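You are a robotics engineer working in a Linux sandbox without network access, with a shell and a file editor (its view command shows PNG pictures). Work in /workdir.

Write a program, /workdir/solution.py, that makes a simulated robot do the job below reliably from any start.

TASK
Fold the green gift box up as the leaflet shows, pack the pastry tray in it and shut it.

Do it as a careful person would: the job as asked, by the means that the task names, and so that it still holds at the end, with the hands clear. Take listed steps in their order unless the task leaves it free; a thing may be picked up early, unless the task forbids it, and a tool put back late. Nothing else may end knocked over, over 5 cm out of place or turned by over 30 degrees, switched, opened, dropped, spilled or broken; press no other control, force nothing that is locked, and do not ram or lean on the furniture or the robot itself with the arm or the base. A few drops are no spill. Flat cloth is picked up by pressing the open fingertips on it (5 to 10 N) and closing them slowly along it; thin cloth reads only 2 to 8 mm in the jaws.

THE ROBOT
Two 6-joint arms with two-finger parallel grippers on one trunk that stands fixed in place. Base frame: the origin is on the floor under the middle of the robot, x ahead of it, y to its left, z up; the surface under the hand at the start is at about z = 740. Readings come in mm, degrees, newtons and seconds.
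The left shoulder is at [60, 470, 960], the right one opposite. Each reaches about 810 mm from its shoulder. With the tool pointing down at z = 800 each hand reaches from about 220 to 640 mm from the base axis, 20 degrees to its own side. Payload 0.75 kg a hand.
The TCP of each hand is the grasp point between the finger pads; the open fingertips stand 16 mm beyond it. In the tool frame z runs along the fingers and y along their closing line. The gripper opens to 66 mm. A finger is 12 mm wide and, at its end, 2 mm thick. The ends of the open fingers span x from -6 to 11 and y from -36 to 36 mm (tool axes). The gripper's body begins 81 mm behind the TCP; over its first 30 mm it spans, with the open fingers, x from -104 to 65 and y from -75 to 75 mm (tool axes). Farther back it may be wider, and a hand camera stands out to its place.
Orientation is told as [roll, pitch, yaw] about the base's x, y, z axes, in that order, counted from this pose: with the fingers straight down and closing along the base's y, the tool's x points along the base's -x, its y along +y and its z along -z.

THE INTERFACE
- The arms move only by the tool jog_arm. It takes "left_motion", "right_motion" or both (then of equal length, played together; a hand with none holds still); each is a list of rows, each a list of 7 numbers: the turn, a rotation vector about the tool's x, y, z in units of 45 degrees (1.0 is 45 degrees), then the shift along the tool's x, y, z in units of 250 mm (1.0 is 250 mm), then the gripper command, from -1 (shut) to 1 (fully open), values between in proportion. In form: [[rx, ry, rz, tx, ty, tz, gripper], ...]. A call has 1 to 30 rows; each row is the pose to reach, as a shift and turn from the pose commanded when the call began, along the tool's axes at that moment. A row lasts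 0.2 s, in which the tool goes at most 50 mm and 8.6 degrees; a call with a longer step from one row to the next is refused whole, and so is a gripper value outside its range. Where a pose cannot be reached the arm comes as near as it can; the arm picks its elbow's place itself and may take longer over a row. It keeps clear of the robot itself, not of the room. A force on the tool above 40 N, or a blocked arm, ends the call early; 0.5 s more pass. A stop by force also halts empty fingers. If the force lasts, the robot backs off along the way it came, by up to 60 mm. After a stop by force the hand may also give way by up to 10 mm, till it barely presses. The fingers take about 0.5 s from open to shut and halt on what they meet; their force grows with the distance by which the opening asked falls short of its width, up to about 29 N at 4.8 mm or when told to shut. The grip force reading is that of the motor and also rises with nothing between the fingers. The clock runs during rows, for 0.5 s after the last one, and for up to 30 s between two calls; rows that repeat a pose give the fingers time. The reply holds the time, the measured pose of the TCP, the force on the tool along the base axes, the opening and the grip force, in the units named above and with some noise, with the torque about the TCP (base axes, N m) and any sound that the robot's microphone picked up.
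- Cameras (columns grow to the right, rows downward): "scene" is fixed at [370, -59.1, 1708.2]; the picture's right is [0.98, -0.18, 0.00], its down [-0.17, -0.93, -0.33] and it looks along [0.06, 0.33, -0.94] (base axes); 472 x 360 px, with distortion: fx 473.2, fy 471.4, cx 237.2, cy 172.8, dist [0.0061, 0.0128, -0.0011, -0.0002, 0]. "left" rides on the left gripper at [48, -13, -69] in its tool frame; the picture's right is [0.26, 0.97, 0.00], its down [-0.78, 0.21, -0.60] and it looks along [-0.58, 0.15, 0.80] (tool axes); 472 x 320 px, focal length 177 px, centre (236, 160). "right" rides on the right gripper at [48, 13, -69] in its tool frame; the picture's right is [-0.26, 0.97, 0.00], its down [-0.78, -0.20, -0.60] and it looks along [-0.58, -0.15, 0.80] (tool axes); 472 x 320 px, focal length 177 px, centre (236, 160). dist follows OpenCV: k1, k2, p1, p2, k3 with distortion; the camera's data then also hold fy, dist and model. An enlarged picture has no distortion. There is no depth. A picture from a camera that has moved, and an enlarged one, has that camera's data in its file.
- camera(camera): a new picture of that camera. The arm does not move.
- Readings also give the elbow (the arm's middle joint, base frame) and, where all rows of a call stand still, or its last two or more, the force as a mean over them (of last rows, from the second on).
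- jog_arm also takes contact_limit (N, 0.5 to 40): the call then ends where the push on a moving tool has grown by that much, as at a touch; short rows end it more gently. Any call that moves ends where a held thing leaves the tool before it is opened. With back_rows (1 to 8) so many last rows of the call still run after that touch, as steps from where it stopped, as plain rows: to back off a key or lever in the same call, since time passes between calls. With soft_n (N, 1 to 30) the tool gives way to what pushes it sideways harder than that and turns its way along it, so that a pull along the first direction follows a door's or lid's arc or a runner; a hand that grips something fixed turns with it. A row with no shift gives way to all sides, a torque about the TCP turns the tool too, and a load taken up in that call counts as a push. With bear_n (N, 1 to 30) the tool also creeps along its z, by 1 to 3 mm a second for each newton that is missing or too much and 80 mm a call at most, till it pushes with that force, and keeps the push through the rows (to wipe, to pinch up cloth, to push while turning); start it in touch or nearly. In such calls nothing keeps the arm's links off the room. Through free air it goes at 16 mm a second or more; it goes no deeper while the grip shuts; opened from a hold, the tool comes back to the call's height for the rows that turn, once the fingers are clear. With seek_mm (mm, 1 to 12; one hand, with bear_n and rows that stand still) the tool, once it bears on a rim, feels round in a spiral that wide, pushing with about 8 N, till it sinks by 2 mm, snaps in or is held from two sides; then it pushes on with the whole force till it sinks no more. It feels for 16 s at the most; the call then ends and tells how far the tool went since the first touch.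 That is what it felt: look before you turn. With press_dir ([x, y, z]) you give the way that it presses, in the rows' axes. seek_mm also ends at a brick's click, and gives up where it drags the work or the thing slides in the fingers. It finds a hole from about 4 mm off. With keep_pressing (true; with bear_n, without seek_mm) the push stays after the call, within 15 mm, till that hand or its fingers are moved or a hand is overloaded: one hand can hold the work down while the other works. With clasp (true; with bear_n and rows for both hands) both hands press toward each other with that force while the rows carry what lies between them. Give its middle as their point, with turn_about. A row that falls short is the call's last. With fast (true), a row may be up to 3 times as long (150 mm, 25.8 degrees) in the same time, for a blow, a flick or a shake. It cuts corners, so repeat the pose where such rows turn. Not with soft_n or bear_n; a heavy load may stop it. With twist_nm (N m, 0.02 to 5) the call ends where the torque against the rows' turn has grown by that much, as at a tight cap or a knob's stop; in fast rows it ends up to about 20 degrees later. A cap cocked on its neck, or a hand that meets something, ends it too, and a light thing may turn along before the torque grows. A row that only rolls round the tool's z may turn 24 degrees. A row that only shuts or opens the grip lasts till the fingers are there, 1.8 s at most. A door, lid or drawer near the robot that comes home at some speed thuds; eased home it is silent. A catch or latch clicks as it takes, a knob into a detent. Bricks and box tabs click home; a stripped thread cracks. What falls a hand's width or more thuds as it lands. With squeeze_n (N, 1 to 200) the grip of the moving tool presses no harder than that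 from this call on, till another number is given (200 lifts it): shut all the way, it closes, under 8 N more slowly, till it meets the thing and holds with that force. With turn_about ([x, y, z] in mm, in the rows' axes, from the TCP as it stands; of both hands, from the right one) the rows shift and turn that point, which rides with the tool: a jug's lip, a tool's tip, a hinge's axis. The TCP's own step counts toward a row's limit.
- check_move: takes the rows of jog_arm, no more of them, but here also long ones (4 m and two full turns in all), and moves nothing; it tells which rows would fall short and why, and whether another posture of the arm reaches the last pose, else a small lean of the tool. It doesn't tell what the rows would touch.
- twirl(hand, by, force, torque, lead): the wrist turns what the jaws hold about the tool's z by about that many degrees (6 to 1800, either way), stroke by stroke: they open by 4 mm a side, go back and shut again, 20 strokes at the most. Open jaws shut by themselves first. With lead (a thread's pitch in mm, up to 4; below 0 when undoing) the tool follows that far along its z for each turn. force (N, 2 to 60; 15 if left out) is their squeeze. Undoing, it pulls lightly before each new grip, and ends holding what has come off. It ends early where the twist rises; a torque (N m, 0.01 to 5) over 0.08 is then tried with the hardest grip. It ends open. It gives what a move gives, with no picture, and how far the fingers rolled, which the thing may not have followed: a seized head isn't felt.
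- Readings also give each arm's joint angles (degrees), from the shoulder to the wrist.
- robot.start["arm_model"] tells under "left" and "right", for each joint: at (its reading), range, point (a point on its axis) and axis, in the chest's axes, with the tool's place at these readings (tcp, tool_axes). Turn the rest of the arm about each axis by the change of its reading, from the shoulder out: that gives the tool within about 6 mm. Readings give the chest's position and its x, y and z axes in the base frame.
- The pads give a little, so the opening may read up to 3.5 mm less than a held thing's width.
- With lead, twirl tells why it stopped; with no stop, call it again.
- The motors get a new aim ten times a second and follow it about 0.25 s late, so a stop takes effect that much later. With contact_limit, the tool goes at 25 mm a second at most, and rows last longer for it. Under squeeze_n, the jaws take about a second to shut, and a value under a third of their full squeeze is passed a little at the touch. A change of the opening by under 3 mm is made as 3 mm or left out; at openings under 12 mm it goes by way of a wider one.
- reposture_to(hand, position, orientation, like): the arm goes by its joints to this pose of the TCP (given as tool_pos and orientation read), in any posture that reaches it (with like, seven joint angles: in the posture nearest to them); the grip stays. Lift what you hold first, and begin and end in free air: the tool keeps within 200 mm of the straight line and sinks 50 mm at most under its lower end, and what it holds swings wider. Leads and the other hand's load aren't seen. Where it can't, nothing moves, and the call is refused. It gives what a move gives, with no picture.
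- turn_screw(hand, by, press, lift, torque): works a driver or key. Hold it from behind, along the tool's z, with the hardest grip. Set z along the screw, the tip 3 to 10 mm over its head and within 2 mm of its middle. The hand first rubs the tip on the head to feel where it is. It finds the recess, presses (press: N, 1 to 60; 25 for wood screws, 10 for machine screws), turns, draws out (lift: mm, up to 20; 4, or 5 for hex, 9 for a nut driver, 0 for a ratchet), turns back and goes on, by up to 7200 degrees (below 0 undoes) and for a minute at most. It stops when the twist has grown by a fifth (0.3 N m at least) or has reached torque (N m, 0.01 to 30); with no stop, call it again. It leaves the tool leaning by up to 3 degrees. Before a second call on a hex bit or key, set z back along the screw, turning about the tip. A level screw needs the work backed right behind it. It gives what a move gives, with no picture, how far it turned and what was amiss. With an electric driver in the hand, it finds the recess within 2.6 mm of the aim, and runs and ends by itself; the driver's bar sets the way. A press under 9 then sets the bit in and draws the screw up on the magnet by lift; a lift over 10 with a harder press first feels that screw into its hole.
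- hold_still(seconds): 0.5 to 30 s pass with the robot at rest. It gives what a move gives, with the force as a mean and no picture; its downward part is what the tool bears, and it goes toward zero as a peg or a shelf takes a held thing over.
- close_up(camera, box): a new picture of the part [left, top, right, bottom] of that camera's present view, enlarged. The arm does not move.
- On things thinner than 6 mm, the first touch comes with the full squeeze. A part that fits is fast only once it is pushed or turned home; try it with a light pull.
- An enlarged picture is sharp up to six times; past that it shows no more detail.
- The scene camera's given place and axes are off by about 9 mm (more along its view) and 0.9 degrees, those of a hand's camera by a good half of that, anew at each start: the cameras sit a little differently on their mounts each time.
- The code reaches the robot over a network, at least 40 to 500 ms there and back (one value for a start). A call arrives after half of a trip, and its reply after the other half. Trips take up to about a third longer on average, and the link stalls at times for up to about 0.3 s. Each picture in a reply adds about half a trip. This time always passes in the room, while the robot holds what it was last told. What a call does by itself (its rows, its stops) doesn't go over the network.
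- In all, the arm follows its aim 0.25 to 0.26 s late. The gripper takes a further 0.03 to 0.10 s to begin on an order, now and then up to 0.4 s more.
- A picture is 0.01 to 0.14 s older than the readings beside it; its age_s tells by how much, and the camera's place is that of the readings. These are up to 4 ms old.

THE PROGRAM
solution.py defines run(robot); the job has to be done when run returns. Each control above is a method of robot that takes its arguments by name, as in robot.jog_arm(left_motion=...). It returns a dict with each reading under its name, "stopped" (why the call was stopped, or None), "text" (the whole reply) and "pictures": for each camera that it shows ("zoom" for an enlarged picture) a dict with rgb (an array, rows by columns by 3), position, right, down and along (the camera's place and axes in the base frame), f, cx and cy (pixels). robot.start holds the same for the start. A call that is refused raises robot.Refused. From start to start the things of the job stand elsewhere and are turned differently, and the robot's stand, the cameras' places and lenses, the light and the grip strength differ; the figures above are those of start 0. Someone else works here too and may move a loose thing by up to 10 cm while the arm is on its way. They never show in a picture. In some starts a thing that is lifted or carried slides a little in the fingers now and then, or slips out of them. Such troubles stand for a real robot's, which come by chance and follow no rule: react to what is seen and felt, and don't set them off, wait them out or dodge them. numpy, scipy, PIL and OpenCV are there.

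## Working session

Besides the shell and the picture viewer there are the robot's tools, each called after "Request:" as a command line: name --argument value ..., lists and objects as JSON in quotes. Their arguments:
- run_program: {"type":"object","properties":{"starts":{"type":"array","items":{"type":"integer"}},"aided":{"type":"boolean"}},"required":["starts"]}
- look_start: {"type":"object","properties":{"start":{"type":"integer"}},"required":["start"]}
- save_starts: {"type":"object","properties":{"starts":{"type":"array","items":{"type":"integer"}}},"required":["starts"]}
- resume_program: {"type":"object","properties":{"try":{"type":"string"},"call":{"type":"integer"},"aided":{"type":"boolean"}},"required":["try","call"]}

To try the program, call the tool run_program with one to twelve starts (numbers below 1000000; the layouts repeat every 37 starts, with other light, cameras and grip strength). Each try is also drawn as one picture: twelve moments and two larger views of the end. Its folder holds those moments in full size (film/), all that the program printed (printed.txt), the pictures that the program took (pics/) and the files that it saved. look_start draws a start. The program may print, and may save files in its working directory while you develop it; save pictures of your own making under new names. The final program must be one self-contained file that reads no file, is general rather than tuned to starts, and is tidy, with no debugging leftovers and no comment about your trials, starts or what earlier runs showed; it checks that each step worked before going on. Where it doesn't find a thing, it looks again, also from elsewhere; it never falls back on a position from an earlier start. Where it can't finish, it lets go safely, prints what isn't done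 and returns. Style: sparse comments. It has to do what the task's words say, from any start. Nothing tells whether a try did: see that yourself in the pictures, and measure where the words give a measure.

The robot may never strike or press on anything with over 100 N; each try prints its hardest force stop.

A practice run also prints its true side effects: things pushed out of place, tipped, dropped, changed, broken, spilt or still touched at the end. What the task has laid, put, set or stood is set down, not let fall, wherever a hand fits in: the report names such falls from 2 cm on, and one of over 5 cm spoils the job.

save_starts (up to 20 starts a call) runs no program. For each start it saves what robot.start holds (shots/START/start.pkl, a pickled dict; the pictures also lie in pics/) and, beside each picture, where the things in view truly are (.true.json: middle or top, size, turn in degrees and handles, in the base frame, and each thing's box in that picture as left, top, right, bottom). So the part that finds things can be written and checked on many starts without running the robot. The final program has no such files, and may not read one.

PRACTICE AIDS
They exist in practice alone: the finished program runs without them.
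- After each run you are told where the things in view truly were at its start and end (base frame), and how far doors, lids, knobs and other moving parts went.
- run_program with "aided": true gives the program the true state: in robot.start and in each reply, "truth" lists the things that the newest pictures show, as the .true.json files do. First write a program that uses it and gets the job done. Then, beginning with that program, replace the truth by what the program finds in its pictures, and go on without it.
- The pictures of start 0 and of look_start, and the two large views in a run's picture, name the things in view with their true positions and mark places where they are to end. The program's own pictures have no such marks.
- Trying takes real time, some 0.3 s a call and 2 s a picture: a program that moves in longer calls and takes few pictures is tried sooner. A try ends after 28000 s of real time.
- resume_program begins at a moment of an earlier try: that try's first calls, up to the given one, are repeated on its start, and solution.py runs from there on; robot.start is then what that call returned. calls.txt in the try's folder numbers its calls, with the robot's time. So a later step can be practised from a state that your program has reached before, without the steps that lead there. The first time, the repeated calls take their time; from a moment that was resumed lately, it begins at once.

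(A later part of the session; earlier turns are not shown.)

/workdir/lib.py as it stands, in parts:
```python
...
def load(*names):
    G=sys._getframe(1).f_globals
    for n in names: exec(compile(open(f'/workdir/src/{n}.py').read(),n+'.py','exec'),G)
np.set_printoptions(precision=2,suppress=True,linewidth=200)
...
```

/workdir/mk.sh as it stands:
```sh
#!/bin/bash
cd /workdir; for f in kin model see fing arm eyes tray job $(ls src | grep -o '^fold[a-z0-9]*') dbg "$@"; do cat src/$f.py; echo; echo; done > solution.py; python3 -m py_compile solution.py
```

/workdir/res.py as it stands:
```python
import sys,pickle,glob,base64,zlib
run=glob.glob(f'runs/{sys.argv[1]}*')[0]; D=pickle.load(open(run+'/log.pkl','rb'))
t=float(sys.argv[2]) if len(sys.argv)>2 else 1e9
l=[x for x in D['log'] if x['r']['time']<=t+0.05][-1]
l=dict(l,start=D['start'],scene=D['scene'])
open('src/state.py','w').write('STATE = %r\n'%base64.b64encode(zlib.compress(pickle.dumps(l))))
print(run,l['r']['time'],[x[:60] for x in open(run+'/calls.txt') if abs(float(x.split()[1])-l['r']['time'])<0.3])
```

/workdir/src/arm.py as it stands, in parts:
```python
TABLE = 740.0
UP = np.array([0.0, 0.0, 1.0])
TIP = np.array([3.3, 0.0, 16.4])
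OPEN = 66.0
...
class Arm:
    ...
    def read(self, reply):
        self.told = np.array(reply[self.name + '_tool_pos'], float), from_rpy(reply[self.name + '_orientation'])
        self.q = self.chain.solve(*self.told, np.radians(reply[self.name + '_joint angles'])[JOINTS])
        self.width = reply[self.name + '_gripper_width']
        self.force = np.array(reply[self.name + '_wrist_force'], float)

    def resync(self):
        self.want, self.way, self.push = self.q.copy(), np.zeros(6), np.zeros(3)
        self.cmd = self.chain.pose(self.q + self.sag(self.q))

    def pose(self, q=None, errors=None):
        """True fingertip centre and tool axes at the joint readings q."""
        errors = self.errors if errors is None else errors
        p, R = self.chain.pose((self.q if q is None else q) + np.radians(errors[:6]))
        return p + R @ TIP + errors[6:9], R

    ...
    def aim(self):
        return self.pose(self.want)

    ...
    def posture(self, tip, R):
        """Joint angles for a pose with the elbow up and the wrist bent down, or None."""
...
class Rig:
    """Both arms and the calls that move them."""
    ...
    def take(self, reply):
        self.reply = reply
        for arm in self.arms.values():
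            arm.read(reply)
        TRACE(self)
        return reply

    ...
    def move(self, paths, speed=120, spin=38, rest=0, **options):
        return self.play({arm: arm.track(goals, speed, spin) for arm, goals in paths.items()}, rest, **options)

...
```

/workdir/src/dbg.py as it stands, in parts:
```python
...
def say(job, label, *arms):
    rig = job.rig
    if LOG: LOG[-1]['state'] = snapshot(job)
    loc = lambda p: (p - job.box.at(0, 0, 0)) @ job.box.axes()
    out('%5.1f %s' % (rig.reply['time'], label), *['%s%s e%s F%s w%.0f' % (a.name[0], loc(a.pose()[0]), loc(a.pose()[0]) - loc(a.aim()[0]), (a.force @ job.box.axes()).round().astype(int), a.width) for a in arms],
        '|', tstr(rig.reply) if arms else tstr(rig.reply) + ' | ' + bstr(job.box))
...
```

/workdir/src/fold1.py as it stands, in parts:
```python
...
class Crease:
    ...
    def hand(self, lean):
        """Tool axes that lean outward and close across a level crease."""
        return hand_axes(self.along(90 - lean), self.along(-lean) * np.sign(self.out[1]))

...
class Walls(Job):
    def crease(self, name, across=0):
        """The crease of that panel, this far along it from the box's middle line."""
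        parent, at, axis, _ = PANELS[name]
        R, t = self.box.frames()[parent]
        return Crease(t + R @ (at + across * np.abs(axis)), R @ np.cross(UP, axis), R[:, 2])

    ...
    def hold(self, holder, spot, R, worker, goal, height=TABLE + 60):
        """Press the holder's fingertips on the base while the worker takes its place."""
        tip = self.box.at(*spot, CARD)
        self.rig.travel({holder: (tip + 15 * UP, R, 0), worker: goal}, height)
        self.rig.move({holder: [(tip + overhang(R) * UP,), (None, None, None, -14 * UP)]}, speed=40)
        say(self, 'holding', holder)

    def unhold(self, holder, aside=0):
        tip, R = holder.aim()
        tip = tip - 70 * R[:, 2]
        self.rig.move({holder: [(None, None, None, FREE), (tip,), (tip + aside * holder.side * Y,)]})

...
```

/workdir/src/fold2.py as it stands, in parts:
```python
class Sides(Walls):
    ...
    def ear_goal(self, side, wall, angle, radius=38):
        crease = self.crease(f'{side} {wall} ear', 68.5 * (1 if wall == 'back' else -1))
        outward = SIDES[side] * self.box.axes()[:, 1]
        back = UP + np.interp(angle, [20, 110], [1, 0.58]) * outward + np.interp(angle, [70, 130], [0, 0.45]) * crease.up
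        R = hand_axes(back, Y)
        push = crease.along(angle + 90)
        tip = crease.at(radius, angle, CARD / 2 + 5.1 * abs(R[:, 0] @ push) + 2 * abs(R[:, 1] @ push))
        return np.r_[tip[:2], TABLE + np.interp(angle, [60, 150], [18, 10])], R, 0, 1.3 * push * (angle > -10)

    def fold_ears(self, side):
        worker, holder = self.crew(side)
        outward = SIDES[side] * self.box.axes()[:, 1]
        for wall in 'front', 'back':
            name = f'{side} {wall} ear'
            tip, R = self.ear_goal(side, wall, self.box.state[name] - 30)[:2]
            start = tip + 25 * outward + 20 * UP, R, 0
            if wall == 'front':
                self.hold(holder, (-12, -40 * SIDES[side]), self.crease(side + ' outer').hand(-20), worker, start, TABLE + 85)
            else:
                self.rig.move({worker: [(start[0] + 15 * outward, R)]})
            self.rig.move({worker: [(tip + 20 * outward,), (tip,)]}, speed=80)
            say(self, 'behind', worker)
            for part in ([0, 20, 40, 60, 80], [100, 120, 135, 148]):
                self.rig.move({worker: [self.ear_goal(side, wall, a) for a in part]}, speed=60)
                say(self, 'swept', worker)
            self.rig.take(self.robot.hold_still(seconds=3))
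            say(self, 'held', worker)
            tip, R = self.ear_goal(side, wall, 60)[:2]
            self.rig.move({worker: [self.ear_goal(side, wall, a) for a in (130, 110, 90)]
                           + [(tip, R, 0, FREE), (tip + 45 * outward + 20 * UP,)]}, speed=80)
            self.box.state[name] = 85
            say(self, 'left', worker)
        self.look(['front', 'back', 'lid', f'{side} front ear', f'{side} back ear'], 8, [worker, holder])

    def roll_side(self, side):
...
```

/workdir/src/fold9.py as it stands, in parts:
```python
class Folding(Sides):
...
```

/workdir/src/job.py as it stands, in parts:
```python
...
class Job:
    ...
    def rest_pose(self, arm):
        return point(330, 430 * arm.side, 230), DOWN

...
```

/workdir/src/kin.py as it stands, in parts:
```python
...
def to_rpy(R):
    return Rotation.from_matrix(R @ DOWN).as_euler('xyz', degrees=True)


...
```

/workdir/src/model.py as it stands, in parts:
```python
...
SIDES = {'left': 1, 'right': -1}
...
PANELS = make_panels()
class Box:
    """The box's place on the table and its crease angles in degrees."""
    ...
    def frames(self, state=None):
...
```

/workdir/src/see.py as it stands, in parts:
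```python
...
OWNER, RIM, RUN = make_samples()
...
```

Request:
resume_program --try "034_start3" --call 83 --aided true

```text
start 3: the program ran to its end; ended at 221 s after 52 calls; force stops 0; side effects: gift box is still touched; gift box left front ear is still touched; picture: runs/039_start3/film.png
truly, at the start (base frame, mm): green gift box middle [316.0, 35.0, 741.0], turned -95.0 degrees; pastry tray middle [406.0, -260.0, 754.0], turned -105.0 degrees; green gift box inside top [320.0, 35.0, 743.0], turned -95.0 degrees; green gift box left outer wall middle [326.0, 151.0, 741.0], turned to -0.0 degrees (shut 90.0, open 0.0); green gift box left back ear middle [403.0, 136.0, 741.0], turned to 0.0 degrees (shut 90.0, open 0.0); green gift box left wall top middle [329.0, 182.0, 741.0], turned to -0.0 degrees (shut 90.0, open 0.0); green gift box back wall middle [395.0, 29.0, 741.0], turned to -0.0 degrees (shut 90.0, open 0.0); green gift box left front ear middle [248.0, 149.0, 741.0], turned to -0.0 degrees (shut 90.0, open 0.0); green gift box left inner wall middle [331.0, 212.0, 741.0], turned to -0.0 degrees (shut 90.0, open 0.0); green gift box front wall middle [238.0, 42.0, 741.0], turned to 0.0 degrees (shut 90.0, open 0.0); green gift box left lid wing middle [481.0, 118.0, 741.0], turned to 0.0 degrees (shut 90.0, open 0.0); green gift box lid middle [472.0, 22.0, 741.0], turned to -0.0 degrees (shut 90.0, open 0.0); green gift box right outer wall middle [306.0, -80.0, 741.0], turned to -0.0 degrees (shut 90.0, open 0.0); green gift box right back ear middle [384.0, -78.0, 741.0], turned to 0.0 degrees (shut 90.0, open 0.0); green gift box right front ear middle [230.0, -65.0, 741.0], turned to -0.0 degrees (shut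 90.0, open 0.0); green gift box right wall top middle [303.0, -111.0, 741.0], turned to -0.0 degrees (shut 90.0, open 0.0)
truly, at the end (base frame, mm): green gift box middle [397.0, 1.0, 741.0], turned 84.0 degrees; pastry tray middle [486.0, -326.0, 754.0], turned -90.0 degrees; green gift box inside top [393.0, 1.0, 743.0], turned 84.0 degrees; green gift box left front ear middle [428.0, -73.0, 769.0], turned to 131.4 degrees (shut 90.0, open 0.0); green gift box right front ear middle [438.0, 85.0, 770.0], turned to 83.4 degrees (shut 90.0, open 0.0); green gift box left outer wall middle [385.0, -115.0, 742.0], turned to 0.3 degrees (shut 90.0, open 0.0); green gift box front wall middle [452.0, -5.0, 768.0], turned to 83.3 degrees (shut 90.0, open 0.0); green gift box right back ear middle [371.0, 85.0, 771.0], turned to 98.9 degrees (shut 90.0, open 0.0); green gift box right outer wall middle [409.0, 116.0, 742.0], turned to 0.1 degrees (shut 90.0, open 0.0); green gift box left wall top middle [382.0, -145.0, 742.0], turned to -0.0 degrees (shut 90.0, open 0.0); green gift box back wall middle [341.0, 7.0, 769.0], turned to 78.5 degrees (shut 90.0, open 0.0); green gift box left back ear middle [318.0, -95.0, 765.0], turned to -33.1 degrees (shut 90.0, open 0.0); green gift box right wall top middle [412.0, 147.0, 742.0], turned to -0.1 degrees (shut 90.0, open 0.0); green gift box left inner wall middle [379.0, -175.0, 742.0], turned to 0.0 degrees (shut 90.0, open 0.0); green gift box right inner wall middle [415.0, 177.0, 742.0], turned to 0.1 degrees (shut 90.0, open 0.0); green gift box left lid wing middle [285.0, -85.0, 826.0], turned to 0.1 degrees (shut 90.0, open 0.0)
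truly, parts that move: green gift box left outer wall turns from 90 (shut) to 0 (open) degrees: -0 at the start, -0 to 0.4 on the way, 0.3 at the end; green gift box left back ear turns from 90 (shut) to 0 (open) degrees: 0 at the start, -62.2 to 0.4 on the way, -33.1 at the end; green gift box left wall top turns from 90 (shut) to 0 (open) degrees: -0 at the start, -0 to -0 on the way, -0 at the end; green gift box back wall turns from 90 (shut) to 0 (open) degrees: -0 at the start, -0 to 156 on the way, 78.5 at the end; green gift box left front ear turns from 90 (shut) to 0 (open) degrees: -0 at the start, -48.2 to 131.4 on the way, 131.4 at the end; green gift box left inner wall turns from 90 (shut) to 0 (open) degrees: -0 at the start, -0 to -0 on the way, 0 at the end; green gift box front wall turns from 90 (shut) to 0 (open) degrees: 0 at the start, 0 to 151.9 on the way, 83.3 at the end; green gift box left lid wing turns from 90 (shut) to 0 (open) degrees: 0 at the start, 0 to 0.2 on the way, 0.1 at the end
```

```bash
cd /workdir && ./lg 1 80
```

```text
== runs/039_start3
131.0 under l[236.6  -2.   18.2] e[ 0.6 -2.   1.1] F[3 6 4] w40 | box 360,12,741 y88 t0 RFe=-23 LFe=-23 F=80 tuck=10
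133.6 tuck pinched l[214.2  -0.1  67.6] e[-3.2 -0.1  0. ] F[-4 -3  1] w2 | box 360,12,741 y89 t0 RFe=-23 LFe=-23 F=80 B=13 lid=10 tuck=16
137.2 swung l[ 87.7   0.3 174.7] e[1.8 0.3 0.3] F[10  8 -1] w2 | box 360,12,741 y89 t0 RFe=-23 LFe=-23 F=79 B=73 lid=9 tuck=-6
140.6 curled l[200.9   1.9  99.6] e[-0.   1.9 -1.5] F[-1 -3  1] w66 | box 360,12,741 y88 t0 RFe=-23 LFe=-23 F=79 B=33 lid=1 tuck=5
140.6 look 353 [0.3 0.2 0.1 0.5 0.9 1.4] | box 360,12,741 y88 t0 RFe=-23 LFe=-23 F=79 B=33 lid=1 tuck=5 | est 355.3,8.9 y88.3 F=90 B=34 tuck=5 LFe=-24 RFe=-24
142.3 deep l[167.7  -1.6  78.4] e[ 0.4 -1.6  0.2] F[3 5 4] w66 | box 360,12,741 y88 t0 RFe=-23 LFe=-23 F=79 B=33 lid=1 tuck=5
144.3 pinched l[166.8  -2.9  79. ] e[-0.4 -2.9  0.8] F[2 5 2] w2 | box 360,12,741 y88 t0 RFe=-23 LFe=-23 F=79 B=33 lid=1 tuck=5
145.9 fold l[139.   -2.1 109.1] e[ 5.5 -2.1 -2. ] F[ 6  2 -2] w2 | box 360,12,741 y89 t0 RFe=-23 LFe=-23 F=79 B=54 lid=-5 tuck=4
147.6 fold l[ 95.5  -2.4 131. ] e[ 2.1 -2.4  5.1] F[13 10 13] w3 | box 360,12,741 y88 t0 RFe=-23 LFe=-23 F=79 B=82 lid=-20 tuck=-1
149.2 fold l[ 46.   -2.1 119.2] e[-0.6 -2.1  2.3] F[8 4 6] w2 | box 360,12,741 y88 t0 RFe=-23 LFe=-23 F=79 B=133 lid=-66 tuck=1
151.2 over 157 151 l[ 26.1  -2.  110. ] e[-2.1 -2.   7.7] F[10  5 16] w2 | box 360,12,741 y88 t0 RFe=-23 RBe=-36 LFe=-23 LBe=-36 F=79 B=150 lid=-76 tuck=1
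152.6 over 163 155 l[ 25.2  -2.1 105.5] e[-1.1 -2.1  8.6] F[11  3 19] w2 | box 360,11,741 y88 t0 RFe=-23 RBe=-56 LFe=-23 LBe=-56 F=79 B=154 lid=-81 tuck=1
153.9 over 165 156 l[ 25.2  -2.  105.1] e[-0.6 -2.   9.8] F[12  5 20] w2 | box 360,11,741 y88 t0 RFe=-23 RBe=-58 LFe=-23 LBe=-58 F=79 B=155 lid=-82 tuck=1
158.5 held 157 l[ 25.2  -2.4 103.8] e[-0.6 -2.4  8.5] F[11  3 19] w2 | box 360,11,741 y88 t0 RFe=-23 RBe=-62 LFe=-23 LBe=-62 F=79 B=156 lid=-84 tuck=1
161.3 eased l[ 64.5  -2.4 138.2] e[ 1.2 -2.4  0.1] F[ 8  5 -2] w2 | box 360,11,741 y88 t0 RFe=-23 RBe=-33 LFe=-23 LBe=-33 F=79 B=95 lid=-18 tuck=1
164.3 off l[137.9  -0.1 207.3] e[-1.1 -0.1 -0.5] F[ 0  0 -4] w40 | box 360,11,741 y88 t0 RFe=-23 RBe=-33 LFe=-23 LBe=-33 F=79 B=88 lid=-37 tuck=2
164.3 look 340 [0.3 0.2 0.1 0.5 0.9 1.2 1.2 1. ] | box 360,11,741 y88 t0 RFe=-23 RBe=-33 LFe=-23 LBe=-33 F=79 B=88 lid=-37 tuck=2 | est 355.5,7.9 y88.3 F=90 B=88 lid=-37 tuck=3 LFe=-24 LBe=-33 RFe=-24 RBe=-33
171.4 gripped r[-51.6  43.8  32.6] e[ 1.4 -1.2  0.6] F[ 3 -3  6] w2 | box 360,11,741 y88 t0 RFe=-23 RBe=-33 LFe=-23 LBe=-33 F=90 B=85 lid=-38
175.4 turned r[-49.2 -80.6  36.7] e[ 1.4 -1.5  4.7] F[-11  10   2] w2 | box 387,5,744 y180 t2 RFe=-23 RBe=-33 LFe=-23 LBe=-33 F=88 B=85 lid=-38
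180.9 look 482 [0.2 0.2 0.1 0.3 0.6 0.9] | box 387,5,741 y180 t0 RFe=-23 RBe=-33 LFe=-23 LBe=-33 tuck=2 | est 382.5,1.2 y180.1 F=88 B=84 lid=-39 tuck=3 LFe=-24 LBe=-33 RFe=-24 RBe=-33
186.8 holding r[-9.8 40.2  2.1] e[ 2.2  0.2 -1.1] F[ 1  2 14] w0 | box 387,4,741 y180 t0 RFe=-23 LFe=-23 LBe=-33 F=88 B=84 lid=-38
187.9 behind l[ -86.8 -103.    20.3] e[-0.9 -0.3  2.3] F[ 7 -5  4] w0 | box 387,4,741 y180 t0 RFe=-23 LFe=-23 LBe=-33 F=88 B=84 lid=-38
190.1 swept l[-13.2 -93.9  16.7] e[2.  1.4 0.5] F[-5  3  0] w0 | box 387,4,741 y180 t0 RFe=81 RBe=-33 LFe=-23 LBe=-33 F=90 B=84
191.7 swept l[-30.2 -54.7  14.4] e[-3.3  1.2  4.2] F[ 5 -6  7] w0 | box 387,4,741 y180 t0 RFe=152 RBe=-33 LFe=-23 LBe=-33 F=82 B=84 lid=-38
195.2 held l[-30.5 -53.9  14.6] e[-3.6  1.9  4.4] F[ 4 -5  5] w0 | box 387,4,741 y180 t0 RFe=152 RBe=-33 LFe=-23 LBe=-33 F=82 B=84 lid=-38
197.4 left l[ -21.2 -153.2   37.2] e[ 0.4  0.3 -0.8] F[-7  4 -6] w0 | box 387,4,741 y180 t0 RFe=87 RBe=-33 LFe=-23 LBe=-33 F=82 B=84 lid=-38
200.4 behind l[ 98.7 -96.8  17.1] e[ 9.7  1.4 -0.9] F[10 -7  6] w0 | box 391,2,741 y178 t0 RBe=-74 LFe=-23 LBe=-33 F=82 B=84 lid=-40
202.5 swept l[ 14.8 -95.2  19. ] e[-1.7  0.1  2.7] F[ 6 -7  4] w0 | box 398,-1,741 y174 t0 RFe=87 RBe=65 LFe=-23 LBe=-33 F=82 B=82
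203.9 swept l[ 25.7 -55.5  13.8] e[-2.6  0.3  3.6] F[ 6 -7  3] w0 | box 397,-1,741 y174 t0 RFe=87 RBe=172 LFe=-23 LBe=-33 F=82 B=78 lid=-42
207.5 held l[ 25.9 -54.7  14. ] e[-2.4  1.1  3.8] F[ 5 -7  4] w0 | box 397,0,741 y174 t0 RFe=87 RBe=172 LFe=-23 LBe=-33 F=82 B=78 lid=-42
209.6 left l[  23.9 -153.2   37.8] e[ 0.9  0.4 -0.2] F[-5  5 -5] w0 | box 397,0,741 y174 t0 RFe=87 RBe=99 LFe=-23 LBe=-33 F=82 B=78
209.6 look 361 [0.2 0.2 0.1 0.5 0.5 0.9 3.5 8. ] | box 397,0,741 y174 t0 RFe=87 RBe=99 LFe=-23 LBe=-33 F=82 B=78 | est 393.0,-3.9 y173.9 F=82 B=78 lid=-42 tuck=3 LFe=-24 LBe=-33 RFe=87 RBe=85
216.4 holding l[-12.6 -41.2   3. ] e[-0.6 -1.2 -0.2] F[ 0 -2 12] w0 | box 397,1,741 y174 t0 RFe=84 RBe=99 LFe=-23 F=82 B=78 lid=-42
217.6 behind r[-89.3 102.2  20.9] e[-1.8 -0.7  2.9] F[6 6 4] w0 | box 397,1,741 y174 t0 RFe=84 RBe=99 LFe=-23 F=82 B=78 lid=-42
219.8 swept r[-17.5  92.5  18.5] e[-0.2 -2.3  2.3] F[ 0  2 -5] w0 | box 397,1,741 y174 t0 RFe=83 RBe=99 LFe=80 LBe=-33 F=87 B=78
   !!  ["right hand out of reach, : row 3 (row 3: the arm can't take that pose from this posture; short by 4.0 mm and 1.0 degrees)"]
Traceback (most recent call last):
  File "solution.py", line 1225, in run
    script(job)
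    ~~~~~~^^^^^
  File "solution.py", line 1243, in script
    job.fold_ears('left')
    ~~~~~~~~~~~~~^^^^^^^^
  File "solution.py", line 1097, in fold_ears
    self.rig.move({worker: [self.ear_goal(side, wall, a) for a in part]}, speed=60)
    ~~~~~~~~~~~~~^^^^^^^^^^^^^^^^^^^^^^^^^^^^^^^^^^^^^^^^^^^^^^^^^^^^^^^^^^^^^^^^^^
  File "solution.py", line 487, in move
    return self.play({arm: arm.track(goals, speed, spin) for arm, goals in paths.items()}, rest, **options)
           ~~~~~~~~~^^^^^^^^^^^^^^^^^^^^^^^^^^^^^^^^^^^^^^^^^^^^^^^^^^^^^^^^^^^^^^^^^^^^^^^^^^^^^^^^^^^^^^^
  File "solution.py", line 518, in play
    raise Failed(reply['stopped'] or 'a pose was out of reach')
<run_path>.Failed: a pose was out of reach
```

```bash
cd /workdir
cat > dry.py <<'E'
"""Offline dry run: posture quality and hand clearances along the planned tracks."""
import pickle, numpy as np, subprocess, sys
from scipy.spatial import ConvexHull
src=''.join(open(f'src/{n}.py').read()+'\n\n' for n in 'kin model see fing arm eyes tray job'.split())
import glob
src+=''.join(open(f).read()+'\n\n' for f in sorted(glob.glob('src/fold*.py')))
G={}
exec(compile(src,'prog','exec'),G)
globals().update({k:v for k,v in G.items() if not k.startswith('__')})
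np.set_printoptions(precision=1,suppress=True,linewidth=200)
def boxpts(x,y,z): return np.array([[a,b,c] for a in x for b in y for c in z],float)
FING=np.vstack([boxpts((-2.5,8.5),(0,2),(16.4,)),boxpts((-30,34),(4,26),(-50,)),boxpts((-25,25),(7,27),(-81,))])
RIGID=[boxpts((-35,35),(-75,75),(-81,-105)),boxpts((-104,-45),(-25,25),(-100,-145)),boxpts((30,65),(-35,35),(-60,-110)),boxpts((-45,45),(-42,42),(-105,-220))]
def surf(P,n=7):
    H=ConvexHull(P); w=np.array([[i,j,n-i-j] for i in range(n+1) for j in range(n+1-i)])/n
    return np.unique(np.vstack([w@P[s] for s in H.simplices]).round(2),axis=0), H.equations
FS=[surf(FING),surf(FING*[1,-1,1])]; RS=[surf(P) for P in RIGID]
def parts(tip,R,w):
    o=tip-R@TIP; out=[]
    for (P,E),s in zip(FS+RS,[1,-1,0,0,0,0]):
        t=o+R[:,1]*s*w/2; out.append((P@R.T+t,E,R,t))
    return out
NAMES=['f+','f-','rail','cam','side','wrist']
def dist(part,pts):
    _,E,R,t=part
    return (((pts-t)@R)@E[:,:3].T+E[:,3]).max(1).min()
def hands(a,b):
    return min((max(dist(p,q[0]),dist(q,p[0])),NAMES[i]+'/'+NAMES[j]) for i,p in enumerate(a) for j,q in enumerate(b))
import cv2
def panel_points(box,step=4):
    out={}
    for name,(R,t) in box.frames().items():
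        o=PANELS[name][3]; lo,hi=o.min(0),o.max(0)
        g=np.array([[u,v,0] for u in np.arange(lo[0],hi[0],step) for v in np.arange(lo[1],hi[1],step) if cv2.pointPolygonTest(o[:,:2].astype(np.float32),(float(u),float(v)),False)>=0]+list(RIM[OWNER==list(PANELS).index(name)]))
        out[name]=g@R.T+t
    return out
def to_box(a,box,skip=()):
    P=panel_points(box); r=[]
    for n,p in P.items():
        if n in skip: continue
        d,k=min((dist(q,p)-1.3,NAMES[i]) for i,q in enumerate(a)); r.append((round(d),n,k))
    return [x for x in sorted(r)[:4] if x[0]<15]
class Fake:
    class Refused(Exception): pass
    def __init__(s,n=3): s.start=pickle.load(open(f'shots/{n}/start.pkl','rb'))
    def hold_still(s,seconds): return None
SEG=[]
def play(self,tracks,rest=0,**o):
    n=max(2,int(max(t[-1,0] for t in tracks.values())/0.2)); self.clock+=n*0.2+0.2*rest+0.65
    for k in np.linspace(0,1,n):
        for arm,t in tracks.items():
            row=np.array([np.interp(k*t[-1,0],t[:,0],c) for c in t.T]); arm.q=arm.want=row[1:7]; arm.grip=arm.width=row[7]; arm.push=row[8:]
        ps={a:parts(*a.pose(),a.width) for a in self.arms.values()}
        d=hands(*ps.values())
        for arm in tracks:
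            tip,R=arm.pose(); lim=np.degrees(np.minimum(arm.q-arm.chain.range[:,0],arm.chain.range[:,1]-arm.q))
            SEG.append((arm.name[0],np.degrees(arm.q[4]),np.linalg.norm(tip-216*R[:,2]-arm.shoulder),lim.min(),d,min(p[0][:,2].min() for p in ps[arm][2:])-TABLE,int(lim.argmin())))
def place(self,arm,tip,R): arm.q=arm.want=arm.posture(tip,R); arm.adrift=False
def say(job,label,*arms):
    s='%5.1f %s'%(job.rig.clock,label)
    for n in 'lr':
        S=[x for x in SEG if x[0]==n]
        if S: s+=' | %s q4 %.0f reach %.0f lim %.0f(j%d) low %.0f'%(n,min(x[1] for x in S),max(x[2] for x in S),*min((x[3],x[6]) for x in S),min(x[5] for x in S))
    if SEG: s+=' | hands %.0f %s'%min(x[4] for x in SEG)
    SEG.clear(); print(s)
Rig.play=play; Rig.place=place; Rig.take=lambda self,r:{'text':''}; Rig.clock=0
G['say']=say; G['out']=print; G['TRACE']=lambda r:None
Walls.look=lambda *a,**k:None
def new(x,y,yaw,**state):
    job=Folding(Fake()); job.rig.reply={'text':'click'}
    for a in (job.left,job.right): job.rig.place(a,*job.rest_pose(a))
    job.box=Box(x,y,yaw,TABLE); job.box.state.update({k.replace('_',' '):v for k,v in state.items()})
    return job
E
python3 - <<'E'
p='/workdir/src/fold2.py'; s=open(p).read()
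i=s.index("            tip, R = self.ear_goal(side, wall, self.box.state[name] - 30)[:2]"); j=s.index("            say(self, 'behind', worker)")
s=s[:i]+'''            tip, R = self.ear_goal(side, wall, self.box.state[name] - 20)[:2]
            behind = tip - 28 * self.crease(name).up
            if wall == 'front':
                self.hold(holder, (-12, -40 * SIDES[side]), self.crease(side + ' outer').hand(-20), worker, (behind + 15 * UP, R, 0), TABLE + 85)
            else:
                self.rig.move({worker: [(behind + 45 * outward + 15 * UP, R)]})
            self.rig.move({worker: [(behind,), (tip,)]}, speed=80)
'''+s[j:]
s=s.replace("back = UP + np.interp(angle, [20, 110], [1, 0.58]) * outward + np.interp(angle, [70, 130], [0, 0.45]) * crease.up",
"""tilt = (0.45, 0.22) if wall == 'front' else (0.58, 0.45)
        back = UP + np.interp(angle, [20, 110], [1, tilt[0]]) * outward + np.interp(angle, [70, 130], [0, tilt[1]]) * crease.up""")
open(p,'w').write(s)
E
cat > d1.py <<'E'
from dry import *
for place in [(385,0,180),(365,-15,186)]:
    job=new(*place,front=88,back=84,lid=-38,left_front_ear=-23,right_front_ear=-23,left_back_ear=-33,right_back_ear=-33)
    job.fold_ears('right'); job.unhold(job.right); job.fold_ears('left'); job.roll_side('left')
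E
python3 d1.py
```

```text
  5.1 holding | l q4 46 reach 484 lim 23(j1) low 48 | r q4 40 reach 494 lim 25(j1) low 63 | hands 122 side/rail
  6.1 behind | l q4 43 reach 484 lim 23(j1) low 34 | hands 124 side/rail
  8.0 swept | l q4 30 reach 460 lim 25(j1) low 34 | hands 87 rail/rail
  9.2 swept | l q4 22 reach 451 lim 30(j1) low 52 | hands 27 rail/rail
  9.2 held
 11.1 left | l q4 22 reach 451 lim 30(j1) low 52 | hands 27 rail/rail
 14.2 behind | l q4 33 reach 394 lim 38(j1) low 31 | hands 119 side/rail
 16.2 swept | l q4 31 reach 408 lim 34(j1) low 34 | hands 93 rail/rail
 17.5 swept | l q4 34 reach 490 lim 23(j1) low 44 | hands 29 rail/rail
 17.5 held
 19.6 left | l q4 32 reach 490 lim 23(j1) low 44 | hands 29 rail/rail
 25.7 holding | l q4 34 reach 494 lim 25(j1) low 63 | r q4 40 reach 491 lim 23(j1) low 48 | hands 120 rail/rail
 26.8 behind | r q4 43 reach 484 lim 23(j1) low 34 | hands 124 rail/side
 28.6 swept | r q4 30 reach 460 lim 25(j1) low 34 | hands 87 rail/rail
 29.9 swept | r q4 22 reach 451 lim 30(j1) low 52 | hands 27 rail/rail
 29.9 held
 31.7 left | r q4 22 reach 451 lim 30(j1) low 52 | hands 27 rail/rail
 34.8 behind | r q4 33 reach 394 lim 38(j1) low 31 | hands 119 rail/side
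 36.9 swept | r q4 31 reach 408 lim 34(j1) low 34 | hands 93 rail/rail
 38.1 swept | r q4 34 reach 490 lim 23(j1) low 44 | hands 29 rail/rail
 38.1 held
 40.2 left | r q4 32 reach 490 lim 23(j1) low 44 | hands 29 rail/rail
 45.3 bearing | r q4 34 reach 432 lim 35(j1) low 66 | hands 115 rail/rail
 48.0 pried | r q4 40 reach 449 lim 35(j1) low 75 | hands 101 rail/rail
 52.5 under | r q4 36 reach 449 lim 32(j1) low 7 | hands 101 rail/rail
 54.1 roll (30, 35, 33, 52, 25) | r q4 46 reach 354 lim 32(j1) low 7 | hands 164 rail/f-
 55.8 roll (65, 70, 35, 55, 58) | r q4 45 reach 378 lim 36(j1) low 53 | hands 94 rail/f+
 56.8 roll (80, 90, 35, 52, 58) | r q4 41 reach 396 lim 33(j1) low 47 | hands 79 rail/f+
 57.9 roll (90, 110, 37) | r q4 32 reach 428 lim 33(j1) low 47 | hands 65 rail/f+
 58.9 roll (90, 130, 42) | r q4 32 reach 449 lim 33(j1) low 71 | hands 51 rail/rail
 60.0 roll (90, 148, 47) | r q4 34 reach 469 lim 30(j1) low 78 | hands 31 rail/rail
 63.3 near | l q4 40 reach 491 lim 25(j1) low 63 | r q4 41 reach 482 lim 28(j1) low 78 | hands 31 rail/rail
 65.1 pinched | r q4 46 reach 516 lim 23(j1) low 81 | hands 75 rail/rail
 66.6 light | r q4 62 reach 524 lim 21(j1) low 84 | hands 75 rail/rail
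 69.0 borne | r q4 66 reach 524 lim 21(j1) low 84 | hands 77 rail/rail
 71.5 opened | r q4 57 reach 524 lim 21(j1) low 84 | hands 72 rail/rail
 75.4 pressed | r q4 57 reach 508 lim 25(j1) low 89 | hands 67 rail/rail
  4.9 holding | l q4 38 reach 463 lim 29(j1) low 45 | r q4 40 reach 519 lim 27(j1) low 63 | hands 67 rail/rail
  6.0 behind | l q4 35 reach 444 lim 29(j1) low 31 | hands 124 rail/rail
  8.0 swept | l q4 22 reach 423 lim 29(j1) low 31 | hands 85 rail/rail
  9.2 swept | l q4 18 reach 441 lim 32(j1) low 50 | hands 29 rail/rail
  9.2 held
 11.1 left | l q4 18 reach 441 lim 32(j1) low 50 | hands 29 rail/rail
 14.2 behind | l q4 28 reach 359 lim 37(j2) low 28 | hands 119 rail/rail
 16.2 swept | l q4 24 reach 386 lim 37(j1) low 31 | hands 92 rail/rail
 17.5 swept | l q4 26 reach 470 lim 25(j1) low 42 | hands 29 rail/rail
 17.5 held
 19.6 left | l q4 25 reach 470 lim 25(j1) low 42 | hands 29 rail/rail
 25.9 holding | l q4 27 reach 484 lim 26(j1) low 63 | r q4 40 reach 489 lim 22(j1) low 44 | hands 113 rail/side
 27.0 behind | r q4 47 reach 489 lim 22(j1) low 30 | hands 121 rail/side
 28.8 swept | r q4 34 reach 464 lim 24(j1) low 30 | hands 86 rail/rail
 30.1 swept | r q4 22 reach 436 lim 32(j1) low 54 | hands 26 rail/rail
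 30.1 held
 31.9 left | r q4 22 reach 436 lim 32(j1) low 50 | hands 26 rail/rail
 35.0 behind | r q4 37 reach 397 lim 38(j1) low 28 | hands 119 rail/rail
 37.1 swept | r q4 36 reach 402 lim 35(j1) low 30 | hands 92 rail/rail
 38.3 swept | r q4 38 reach 480 lim 24(j1) low 45 | hands 32 rail/rail
 38.3 held
 40.4 left | r q4 36 reach 480 lim 24(j1) low 45 | hands 32 rail/rail
 45.3 bearing | r q4 39 reach 426 lim 35(j1) low 63 | hands 115 rail/rail
 47.9 pried | r q4 40 reach 441 lim 35(j1) low 75 | hands 101 rail/rail
 52.5 under | r q4 40 reach 441 lim 31(j1) low 7 | hands 101 rail/rail
 54.1 roll (30, 35, 33, 52, 25) | r q4 50 reach 365 lim 31(j1) low 7 | hands 164 rail/f-
 55.8 roll (65, 70, 35, 55, 58) | r q4 50 reach 380 lim 36(j1) low 53 | hands 94 rail/f+
 56.8 roll (80, 90, 35, 52, 58) | r q4 45 reach 393 lim 34(j1) low 47 | hands 79 rail/f+
 57.9 roll (90, 110, 37) | r q4 35 reach 419 lim 34(j1) low 47 | hands 65 rail/f+
 58.9 roll (90, 130, 42) | r q4 35 reach 437 lim 34(j1) low 71 | hands 51 rail/rail
 60.0 roll (90, 148, 47) | r q4 36 reach 454 lim 32(j1) low 78 | hands 31 rail/rail
 63.3 near | l q4 35 reach 480 lim 26(j1) low 63 | r q4 40 reach 466 lim 31(j1) low 78 | hands 31 rail/rail
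 65.1 pinched | r q4 45 reach 496 lim 26(j1) low 81 | hands 74 rail/rail
 66.6 light | r q4 59 reach 504 lim 25(j1) low 84 | hands 74 rail/rail
 69.0 borne | r q4 62 reach 504 lim 25(j1) low 84 | hands 77 rail/rail
 71.5 opened | r q4 54 reach 504 lim 25(j1) low 84 | hands 72 rail/rail
 75.4 pressed | r q4 54 reach 490 lim 28(j1) low 89 | hands 66 rail/rail
```

```bash
cd /workdir && python3 res.py 039 180.9; cat > src/e.py <<'E'
def script(job):
    job.fold_ears('right')
    job.unhold(job.right)
    job.fold_ears('left')
    job.roll_side('left')
    job.hold(job.right, (-12, 28), job.crease('right outer').hand(-20), job.left, job.left.aim(), TABLE + 85)
    job.roll_side('right')
E
./mk.sh state e
```

```text
runs/039_start3 180.9 ['110 180.9 s jog_arm\n', '111 181.0 s camera\n', '112 181.1 s camera\n', '113 181.2 s close_up\n']
```

Request:
resume_program --try "039_start3" --call 113 --aided true

```text
start 3: the program ran to its end; ended at 263 s after 48 calls; force stops 0; side effects: gift box is still touched; gift box left side is still touched; gift box left inner is still touched; picture: runs/040_start3/film.png
truly, at the start (base frame, mm): green gift box middle [316.0, 35.0, 741.0], turned -95.0 degrees; pastry tray middle [406.0, -260.0, 754.0], turned -105.0 degrees; green gift box inside top [320.0, 35.0, 743.0], turned -95.0 degrees; green gift box left outer wall middle [326.0, 151.0, 741.0], turned to -0.0 degrees (shut 90.0, open 0.0); green gift box left back ear middle [403.0, 136.0, 741.0], turned to 0.0 degrees (shut 90.0, open 0.0); green gift box left wall top middle [329.0, 182.0, 741.0], turned to -0.0 degrees (shut 90.0, open 0.0); green gift box back wall middle [395.0, 29.0, 741.0], turned to -0.0 degrees (shut 90.0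, open 0.0); green gift box left front ear middle [248.0, 149.0, 741.0], turned to -0.0 degrees (shut 90.0, open 0.0); green gift box left inner wall middle [331.0, 212.0, 741.0], turned to -0.0 degrees (shut 90.0, open 0.0); green gift box front wall middle [238.0, 42.0, 741.0], turned to 0.0 degrees (shut 90.0, open 0.0); green gift box left lid wing middle [481.0, 118.0, 741.0], turned to 0.0 degrees (shut 90.0, open 0.0); green gift box lid middle [472.0, 22.0, 741.0], turned to -0.0 degrees (shut 90.0, open 0.0); green gift box right outer wall middle [306.0, -80.0, 741.0], turned to -0.0 degrees (shut 90.0, open 0.0); green gift box right back ear middle [384.0, -78.0, 741.0], turned to 0.0 degrees (shut 90.0, open 0.0); green gift box right front ear middle [230.0, -65.0, 741.0], turned to -0.0 degrees (shut 90.0, open 0.0); green gift box right wall top middle [303.0, -111.0, 741.0], turned to -0.0 degrees (shut 90.0, open 0.0)
truly, at the end (base frame, mm): green gift box middle [387.0, 8.0, 741.0], turned 91.0 degrees; pastry tray middle [486.0, -326.0, 754.0], turned -90.0 degrees; green gift box inside top [383.0, 8.0, 743.0], turned 91.0 degrees; green gift box left inner wall middle [388.0, -58.0, 776.0], turned to 68.5 degrees (shut 90.0, open 0.0); green gift box left outer wall middle [389.0, -81.0, 769.0], turned to 90.3 degrees (shut 90.0, open 0.0); green gift box left wall top middle [388.0, -77.0, 797.0], turned to 75.8 degrees (shut 90.0, open 0.0); green gift box left front ear middle [421.0, -77.0, 770.0], turned to 89.8 degrees (shut 90.0, open 0.0); green gift box left back ear middle [355.0, -76.0, 771.0], turned to 94.6 degrees (shut 90.0, open 0.0); green gift box right front ear middle [419.0, 97.0, 770.0], turned to 80.5 degrees (shut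 90.0, open 0.0); green gift box front wall middle [442.0, 8.0, 768.0], turned to 82.2 degrees (shut 90.0, open 0.0); green gift box right back ear middle [352.0, 93.0, 771.0], turned to 86.9 degrees (shut 90.0, open 0.0); green gift box right outer wall middle [386.0, 124.0, 742.0], turned to 0.6 degrees (shut 90.0, open 0.0); green gift box back wall middle [331.0, 7.0, 769.0], turned to 80.6 degrees (shut 90.0, open 0.0); green gift box right wall top middle [385.0, 154.0, 742.0], turned to -0.1 degrees (shut 90.0, open 0.0); green gift box left lid wing middle [290.0, -91.0, 829.0], turned to 0.1 degrees (shut 90.0, open 0.0); green gift box right inner wall middle [385.0, 184.0, 742.0], turned to 0.0 degrees (shut 90.0, open 0.0)
truly, parts that move: green gift box left outer wall turns from 90 (shut) to 0 (open) degrees: -0 at the start, -0.1 to 92.2 on the way, 90.3 at the end; green gift box left back ear turns from 90 (shut) to 0 (open) degrees: 0 at the start, -62.2 to 152 on the way, 94.6 at the end; green gift box left wall top turns from 90 (shut) to 0 (open) degrees: -0 at the start, -0.1 to 75.8 on the way, 75.8 at the end; green gift box back wall turns from 90 (shut) to 0 (open) degrees: -0 at the start, -0 to 156 on the way, 80.6 at the end; green gift box left front ear turns from 90 (shut) to 0 (open) degrees: -0 at the start, -23.3 to 156.1 on the way, 89.8 at the end; green gift box left inner wall turns from 90 (shut) to 0 (open) degrees: -0 at the start, -0.2 to 68.5 on the way, 68.5 at the end; green gift box front wall turns from 90 (shut) to 0 (open) degrees: 0 at the start, 0 to 89.9 on the way, 82.2 at the end; green gift box left lid wing turns from 90 (shut) to 0 (open) degrees: 0 at the start, 0 to 0.2 on the way, 0.1 at the end
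```

```bash
cd /workdir && ./lg 1 80 | sed -E 's/box [0-9]+,(-?[0-9]+),74[0-9] /\1 /'
```

```text
== runs/040_start3
186.6 holding r[-10.7  41.6   2.1] e[ 1.3  1.6 -1.2] F[-2 -1 14] w0 | 5 y180 t0 RFe=-23 LFe=-23 LBe=-33 F=88 B=84 lid=-38
187.8 behind l[ -83.7 -108.7   17.9] e[-0.9 -0.7 -0.1] F[-9  4 -6] w0 | 5 y180 t0 RFe=-23 LFe=-23 LBe=-33 F=88 B=84 lid=-38
190.0 swept l[-14.9 -94.1  17.8] e[0.3 1.3 1.6] F[ 0 -2 -5] w0 | 5 y180 t0 RFe=82 RBe=-33 LFe=-23 LBe=-33 F=90 B=84
191.4 swept l[-29.9 -55.9  14.3] e[-3.5  0.2  4.1] F[ 7 -8  2] w0 | 5 y180 t0 RFe=151 RBe=-33 LFe=-23 LBe=-33 F=83 B=84 lid=-38
194.9 held l[-30.5 -54.8  14.3] e[-4.   1.3  4.1] F[ 6 -7  2] w0 | 5 y180 t0 RFe=153 RBe=-33 LFe=-23 LBe=-33 F=83 B=84 lid=-38
196.9 left l[ -21.5 -153.6   37.7] e[ 0.2 -0.  -0.3] F[-6  5 -6] w0 | 5 y180 t0 RFe=87 RBe=-33 LFe=-23 LBe=-33 F=82 B=84 lid=-38
200.3 behind l[  87.2 -105.2   17.5] e[ 0.7 -1.4 -0.5] F[ 7 -5  5] w0 | 5 y180 t0 RFe=87 RBe=-22 LFe=-23 LBe=-33 F=82 B=87
202.6 swept l[ 16.  -94.   18.9] e[-0.6  1.4  2.7] F[ 6 -6  3] w0 | 5 y180 t0 RFe=87 RBe=81 LFe=-23 LBe=-33 F=82 B=90
204.0 swept l[ 29.4 -54.1  13.8] e[1.1 1.7 3.7] F[ 8 -8  4] w0 | 5 y180 t0 RFe=95 RBe=152 LFe=-23 LBe=-33 F=86 B=80 lid=-39
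207.6 held l[ 29.3 -53.1  14. ] e[1.  2.7 3.8] F[ 6 -6  3] w0 | 5 y180 t0 RFe=96 RBe=153 LFe=-23 LBe=-33 F=86 B=80 lid=-39
209.7 left l[  23.2 -153.9   38.2] e[ 0.2 -0.4  0.2] F[-5  4 -6] w0 | 5 y180 t0 RFe=80 RBe=87 LFe=-23 LBe=-33 F=84 B=80
209.7 look 399 [0.2 0.2 0.1 0.5 0.5 0.7 5.9 8. ] | 5 y180 t0 RFe=80 RBe=87 LFe=-23 LBe=-33 F=84 B=80 | est 383.0,1.8 y180.2 F=84 B=80 lid=-39 tuck=3 LFe=-24 LBe=-33 RFe=85 RBe=85
216.8 holding l[-12.5 -40.7   2.9] e[-0.5 -0.7 -0.3] F[-6  6 13] w0 | 5 y180 t0 RFe=80 RBe=87 LFe=-23 F=84 B=80 lid=-39
217.9 behind r[-84.  109.1  16.1] e[-0.3  0.8 -1.9] F[-9 -4 -5] w0 | 5 y180 t0 RFe=80 RBe=87 LFe=-22 F=84 B=80 lid=-39
220.1 swept r[-17.1  93.9  17.7] e[-0.4 -1.6  1.5] F[ 0  2 -4] w0 | 5 y180 t0 RFe=80 RBe=87 LFe=81 LBe=-33 F=88 B=80
221.5 swept r[-32.1  55.6  14.7] e[-4.1 -0.4  4.5] F[7 7 3] w0 | 5 y180 t0 RFe=80 RBe=87 LFe=155 LBe=-33 F=82 B=80 lid=-39
225.1 held r[-32.8  54.8  14.4] e[-4.7 -1.3  4.2] F[5 6 4] w0 | 5 y180 t0 RFe=80 RBe=87 LFe=156 LBe=-33 F=82 B=80 lid=-39
227.1 left r[-22.5 154.3  36.5] e[ 0.7  0.7 -1.5] F[-6 -5 -5] w0 | 5 y180 t0 RFe=80 RBe=87 LFe=89 LBe=-33 F=82 B=80 lid=-39
230.4 behind r[ 86.5 102.9  19.6] e[-1.1 -0.5  1.6] F[6 3 3] w0 | 5 y180 t0 RFe=80 RBe=87 LFe=89 LBe=-14 F=82 B=81 lid=-39
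232.6 swept r[16.6 93.4 19.3] e[-1.6 -2.   3.1] F[5 5 2] w0 | 5 y180 t0 RFe=80 RBe=87 LFe=89 LBe=81 F=82 B=90
234.0 swept r[30.4 54.9 13.5] e[ 0.4 -0.7  3.4] F[7 7 3] w0 | 5 y180 t0 RFe=80 RBe=87 LFe=90 LBe=152 F=82 B=80 lid=-39
237.5 held r[30.1 53.8 13.9] e[ 0.1 -1.9  3.8] F[5 7 3] w0 | 5 y180 t0 RFe=80 RBe=87 LFe=89 LBe=152 F=82 B=80 lid=-39
239.7 left r[ 25.7 154.   37.4] e[ 1.2  0.4 -0.6] F[-5 -4 -5] w0 | 5 y180 t0 RFe=80 RBe=87 LFe=83 LBe=87 F=83 B=80
239.7 look 339 [0.2 0.2 0.1 0.5 0.5 0.8 4.6 8. ] | 5 y180 t0 RFe=80 RBe=87 LFe=83 LBe=87 F=83 B=80 | est 382.3,1.9 y180.2 F=83 B=80 lid=-39 tuck=3 LFe=85 LBe=85 RFe=85 RBe=85
245.3 bearing r[-18.6 169.1   5.3] e[-0.6 -1.2 -0.8] F[ 6 14  7] w66 | 6 y180 t0 RFe=80 RBe=87 LFe=83 LBe=87 F=83 B=80 lid=-39
248.3 pried r[-20.5 148.   48.5] e[-2.5  2.4 -1.8] F[0 8 0] w66 | 8 y181 t0 Lt=17 Li=34 RFe=80 RBe=87 LFe=83 LBe=87 F=83 B=80
251.4 look 384 [0.1 0.2 0.1 0.4] | 8 y181 t0 Lt=2 Li=11 RFe=80 RBe=87 LFe=83 LBe=87 F=83 B=80 lid=-39 | est 382.3,4.3 y180.8 F=83 B=80 lid=-39 tuck=3 LFe=85 LBe=85 Li=6 RFe=85 RBe=85
253.4 under r[ -3.2 201.1   1.4] e[-3.2  5.9 -0.4] F[7 7 5] w0 | 8 y181 t0 Lt=2 Li=10 RFe=80 RBe=87 LFe=83 LBe=87 F=83 B=80 lid=-39
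255.2 roll (30, 35, 33, 52, 25) r[ -4.7 169.8  50.9] e[-4.7  5.2 -0.9] F[-1  4 -5] w24 | 7 y181 t0 Lt=19 Ro=1 Li=36 Lo=17 RFe=80 RBe=87 LFe=83 LBe=86 F=83 B=80
257.0 roll (65, 70, 35, 55, 58) r[ -4.7 105.9  60.7] e[-4.7  1.7  2.5] F[5 5 4] w58 | 7 y181 t0 Lt=14 Ro=1 Li=24 Lo=78 RFe=80 RBe=87 LFe=87 LBe=86 F=83 B=80
258.4 roll (80, 90, 35, 52, 58) r[-5.2 79.4 48.8] e[-5.2  2.   3.1] F[6 7 6] w58 | 7 y181 t0 Lt=31 Ro=1 Li=34 Lo=92 RFe=80 RBe=87 LFe=106 LBe=102 F=82 B=80
259.5 roll (90, 110, 37) r[-5.3 68.5 38.8] e[-5.3  0.1  4.7] F[5 5 5] w51 | 7 y181 t0 Lt=67 Ro=1 Li=32 Lo=92 RFe=80 RBe=87 LFe=100 LBe=97 F=82 B=80
261.1 roll (90, 130, 42) r[-5.6 69.4 28.7] e[-5.6  0.1  4.8] F[ 6 11  6] w44 | 8 y181 t0 Lt=72 Ro=1 Li=51 Lo=90 RFe=80 RBe=87 LFe=90 LBe=94 F=82 B=80
   !! stopped in row 2 (right hand): the held thing left the tool; the commanded pose is now the []
Traceback (most recent call last):
  File "solution.py", line 1226, in run
    script(job)
    ~~~~~~^^^^^
  File "solution.py", line 1242, in script
    job.roll_side('left')
    ~~~~~~~~~~~~~^^^^^^^^
  File "solution.py", line 1133, in roll_side
    self.rig.move({worker: [goal(*g) for g in part]}, speed=60)
    ~~~~~~~~~~~~~^^^^^^^^^^^^^^^^^^^^^^^^^^^^^^^^^^^^^^^^^^^^^^
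  File "solution.py", line 487, in move
    return self.play({arm: arm.track(goals, speed, spin) for arm, goals in paths.items()}, rest, **options)
           ~~~~~~~~~^^^^^^^^^^^^^^^^^^^^^^^^^^^^^^^^^^^^^^^^^^^^^^^^^^^^^^^^^^^^^^^^^^^^^^^^^^^^^^^^^^^^^^^
  File "solution.py", line 518, in play
    raise Failed(reply['stopped'] or 'a pose was out of reach')
<run_path>.Failed: stopped in row 2 (right hand): the held thing left the tool; the commanded pose is now the measured one
```

```bash
cd /workdir && tail -2 runs/040_start3/calls.txt; python3 - <<'E'
import pickle
D=pickle.load(open('runs/040_start3/log.pkl','rb'))
for l in D['log'][-2:]:
    r=l['r']; print(r['time'], r['right_tool_pos'], r['right_orientation'], r['right_gripper_width'], r['right_grasp_force'], l['state']['arms']['right']['cmd'][0], l['state']['arms']['right']['grip'],r['stopped'])
E
python3 res.py 040; cat > src/e.py <<'E'
def script(job):
    w = job.right
    w.resync(); w.cmd = w.told
    out('told', w.told[0], to_rpy(w.told[1]))
    say(job, 'start', w)
    job.rig.take(job.robot.hold_still(seconds=1))
    out('told', w.told[0], to_rpy(w.told[1]))
    job.rig.take(job.robot.jog_arm(right_motion=[[0,0,0,0,0,0,2*w.width/66-1]]*3))
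    out('told', w.told[0], to_rpy(w.told[1]))
    tip, R = w.aim()
    job.rig.move({w: [(tip - 10 * R[:, 2], R, OPEN), (tip - 90 * R[:, 2],)]}, rest=2)
    say(job, 'free', w)
    for d in (X, Y, UP, -X, -Y, -UP):
        job.rig.move({w: [(w.aim()[0] + 20 * d,)]}, rest=2)
        say(job, 'free', w)
    job.rig.place(w, *w.aim())
    for d in (X, Y, UP, -X, -Y, -UP):
        job.rig.move({w: [(w.aim()[0] + 20 * d,)]}, rest=2)
        say(job, 'placed', w)
E
./mk.sh state e
```

```text
160 261.1 s jog_arm
161 262.6 s jog_arm
261.1 [393.3, -65.0, 784.6] [25.4, -2.1, -0.8] 44.5 4.5 [392.72393696 -57.4499934  791.14850117] 44.65633423251405 None
262.6 [394.4, -65.1, 778.1] [17.0, -2.3, -0.5] 33.9 1.3 [392.57913272 -56.28844387 783.27298023] 35.20919185623756 stopped in row 2 (right hand): the held thing left the tool; the commanded pose is now the measured one
runs/040_start3 262.6 ['161 262.6 s jog_arm\n']
```

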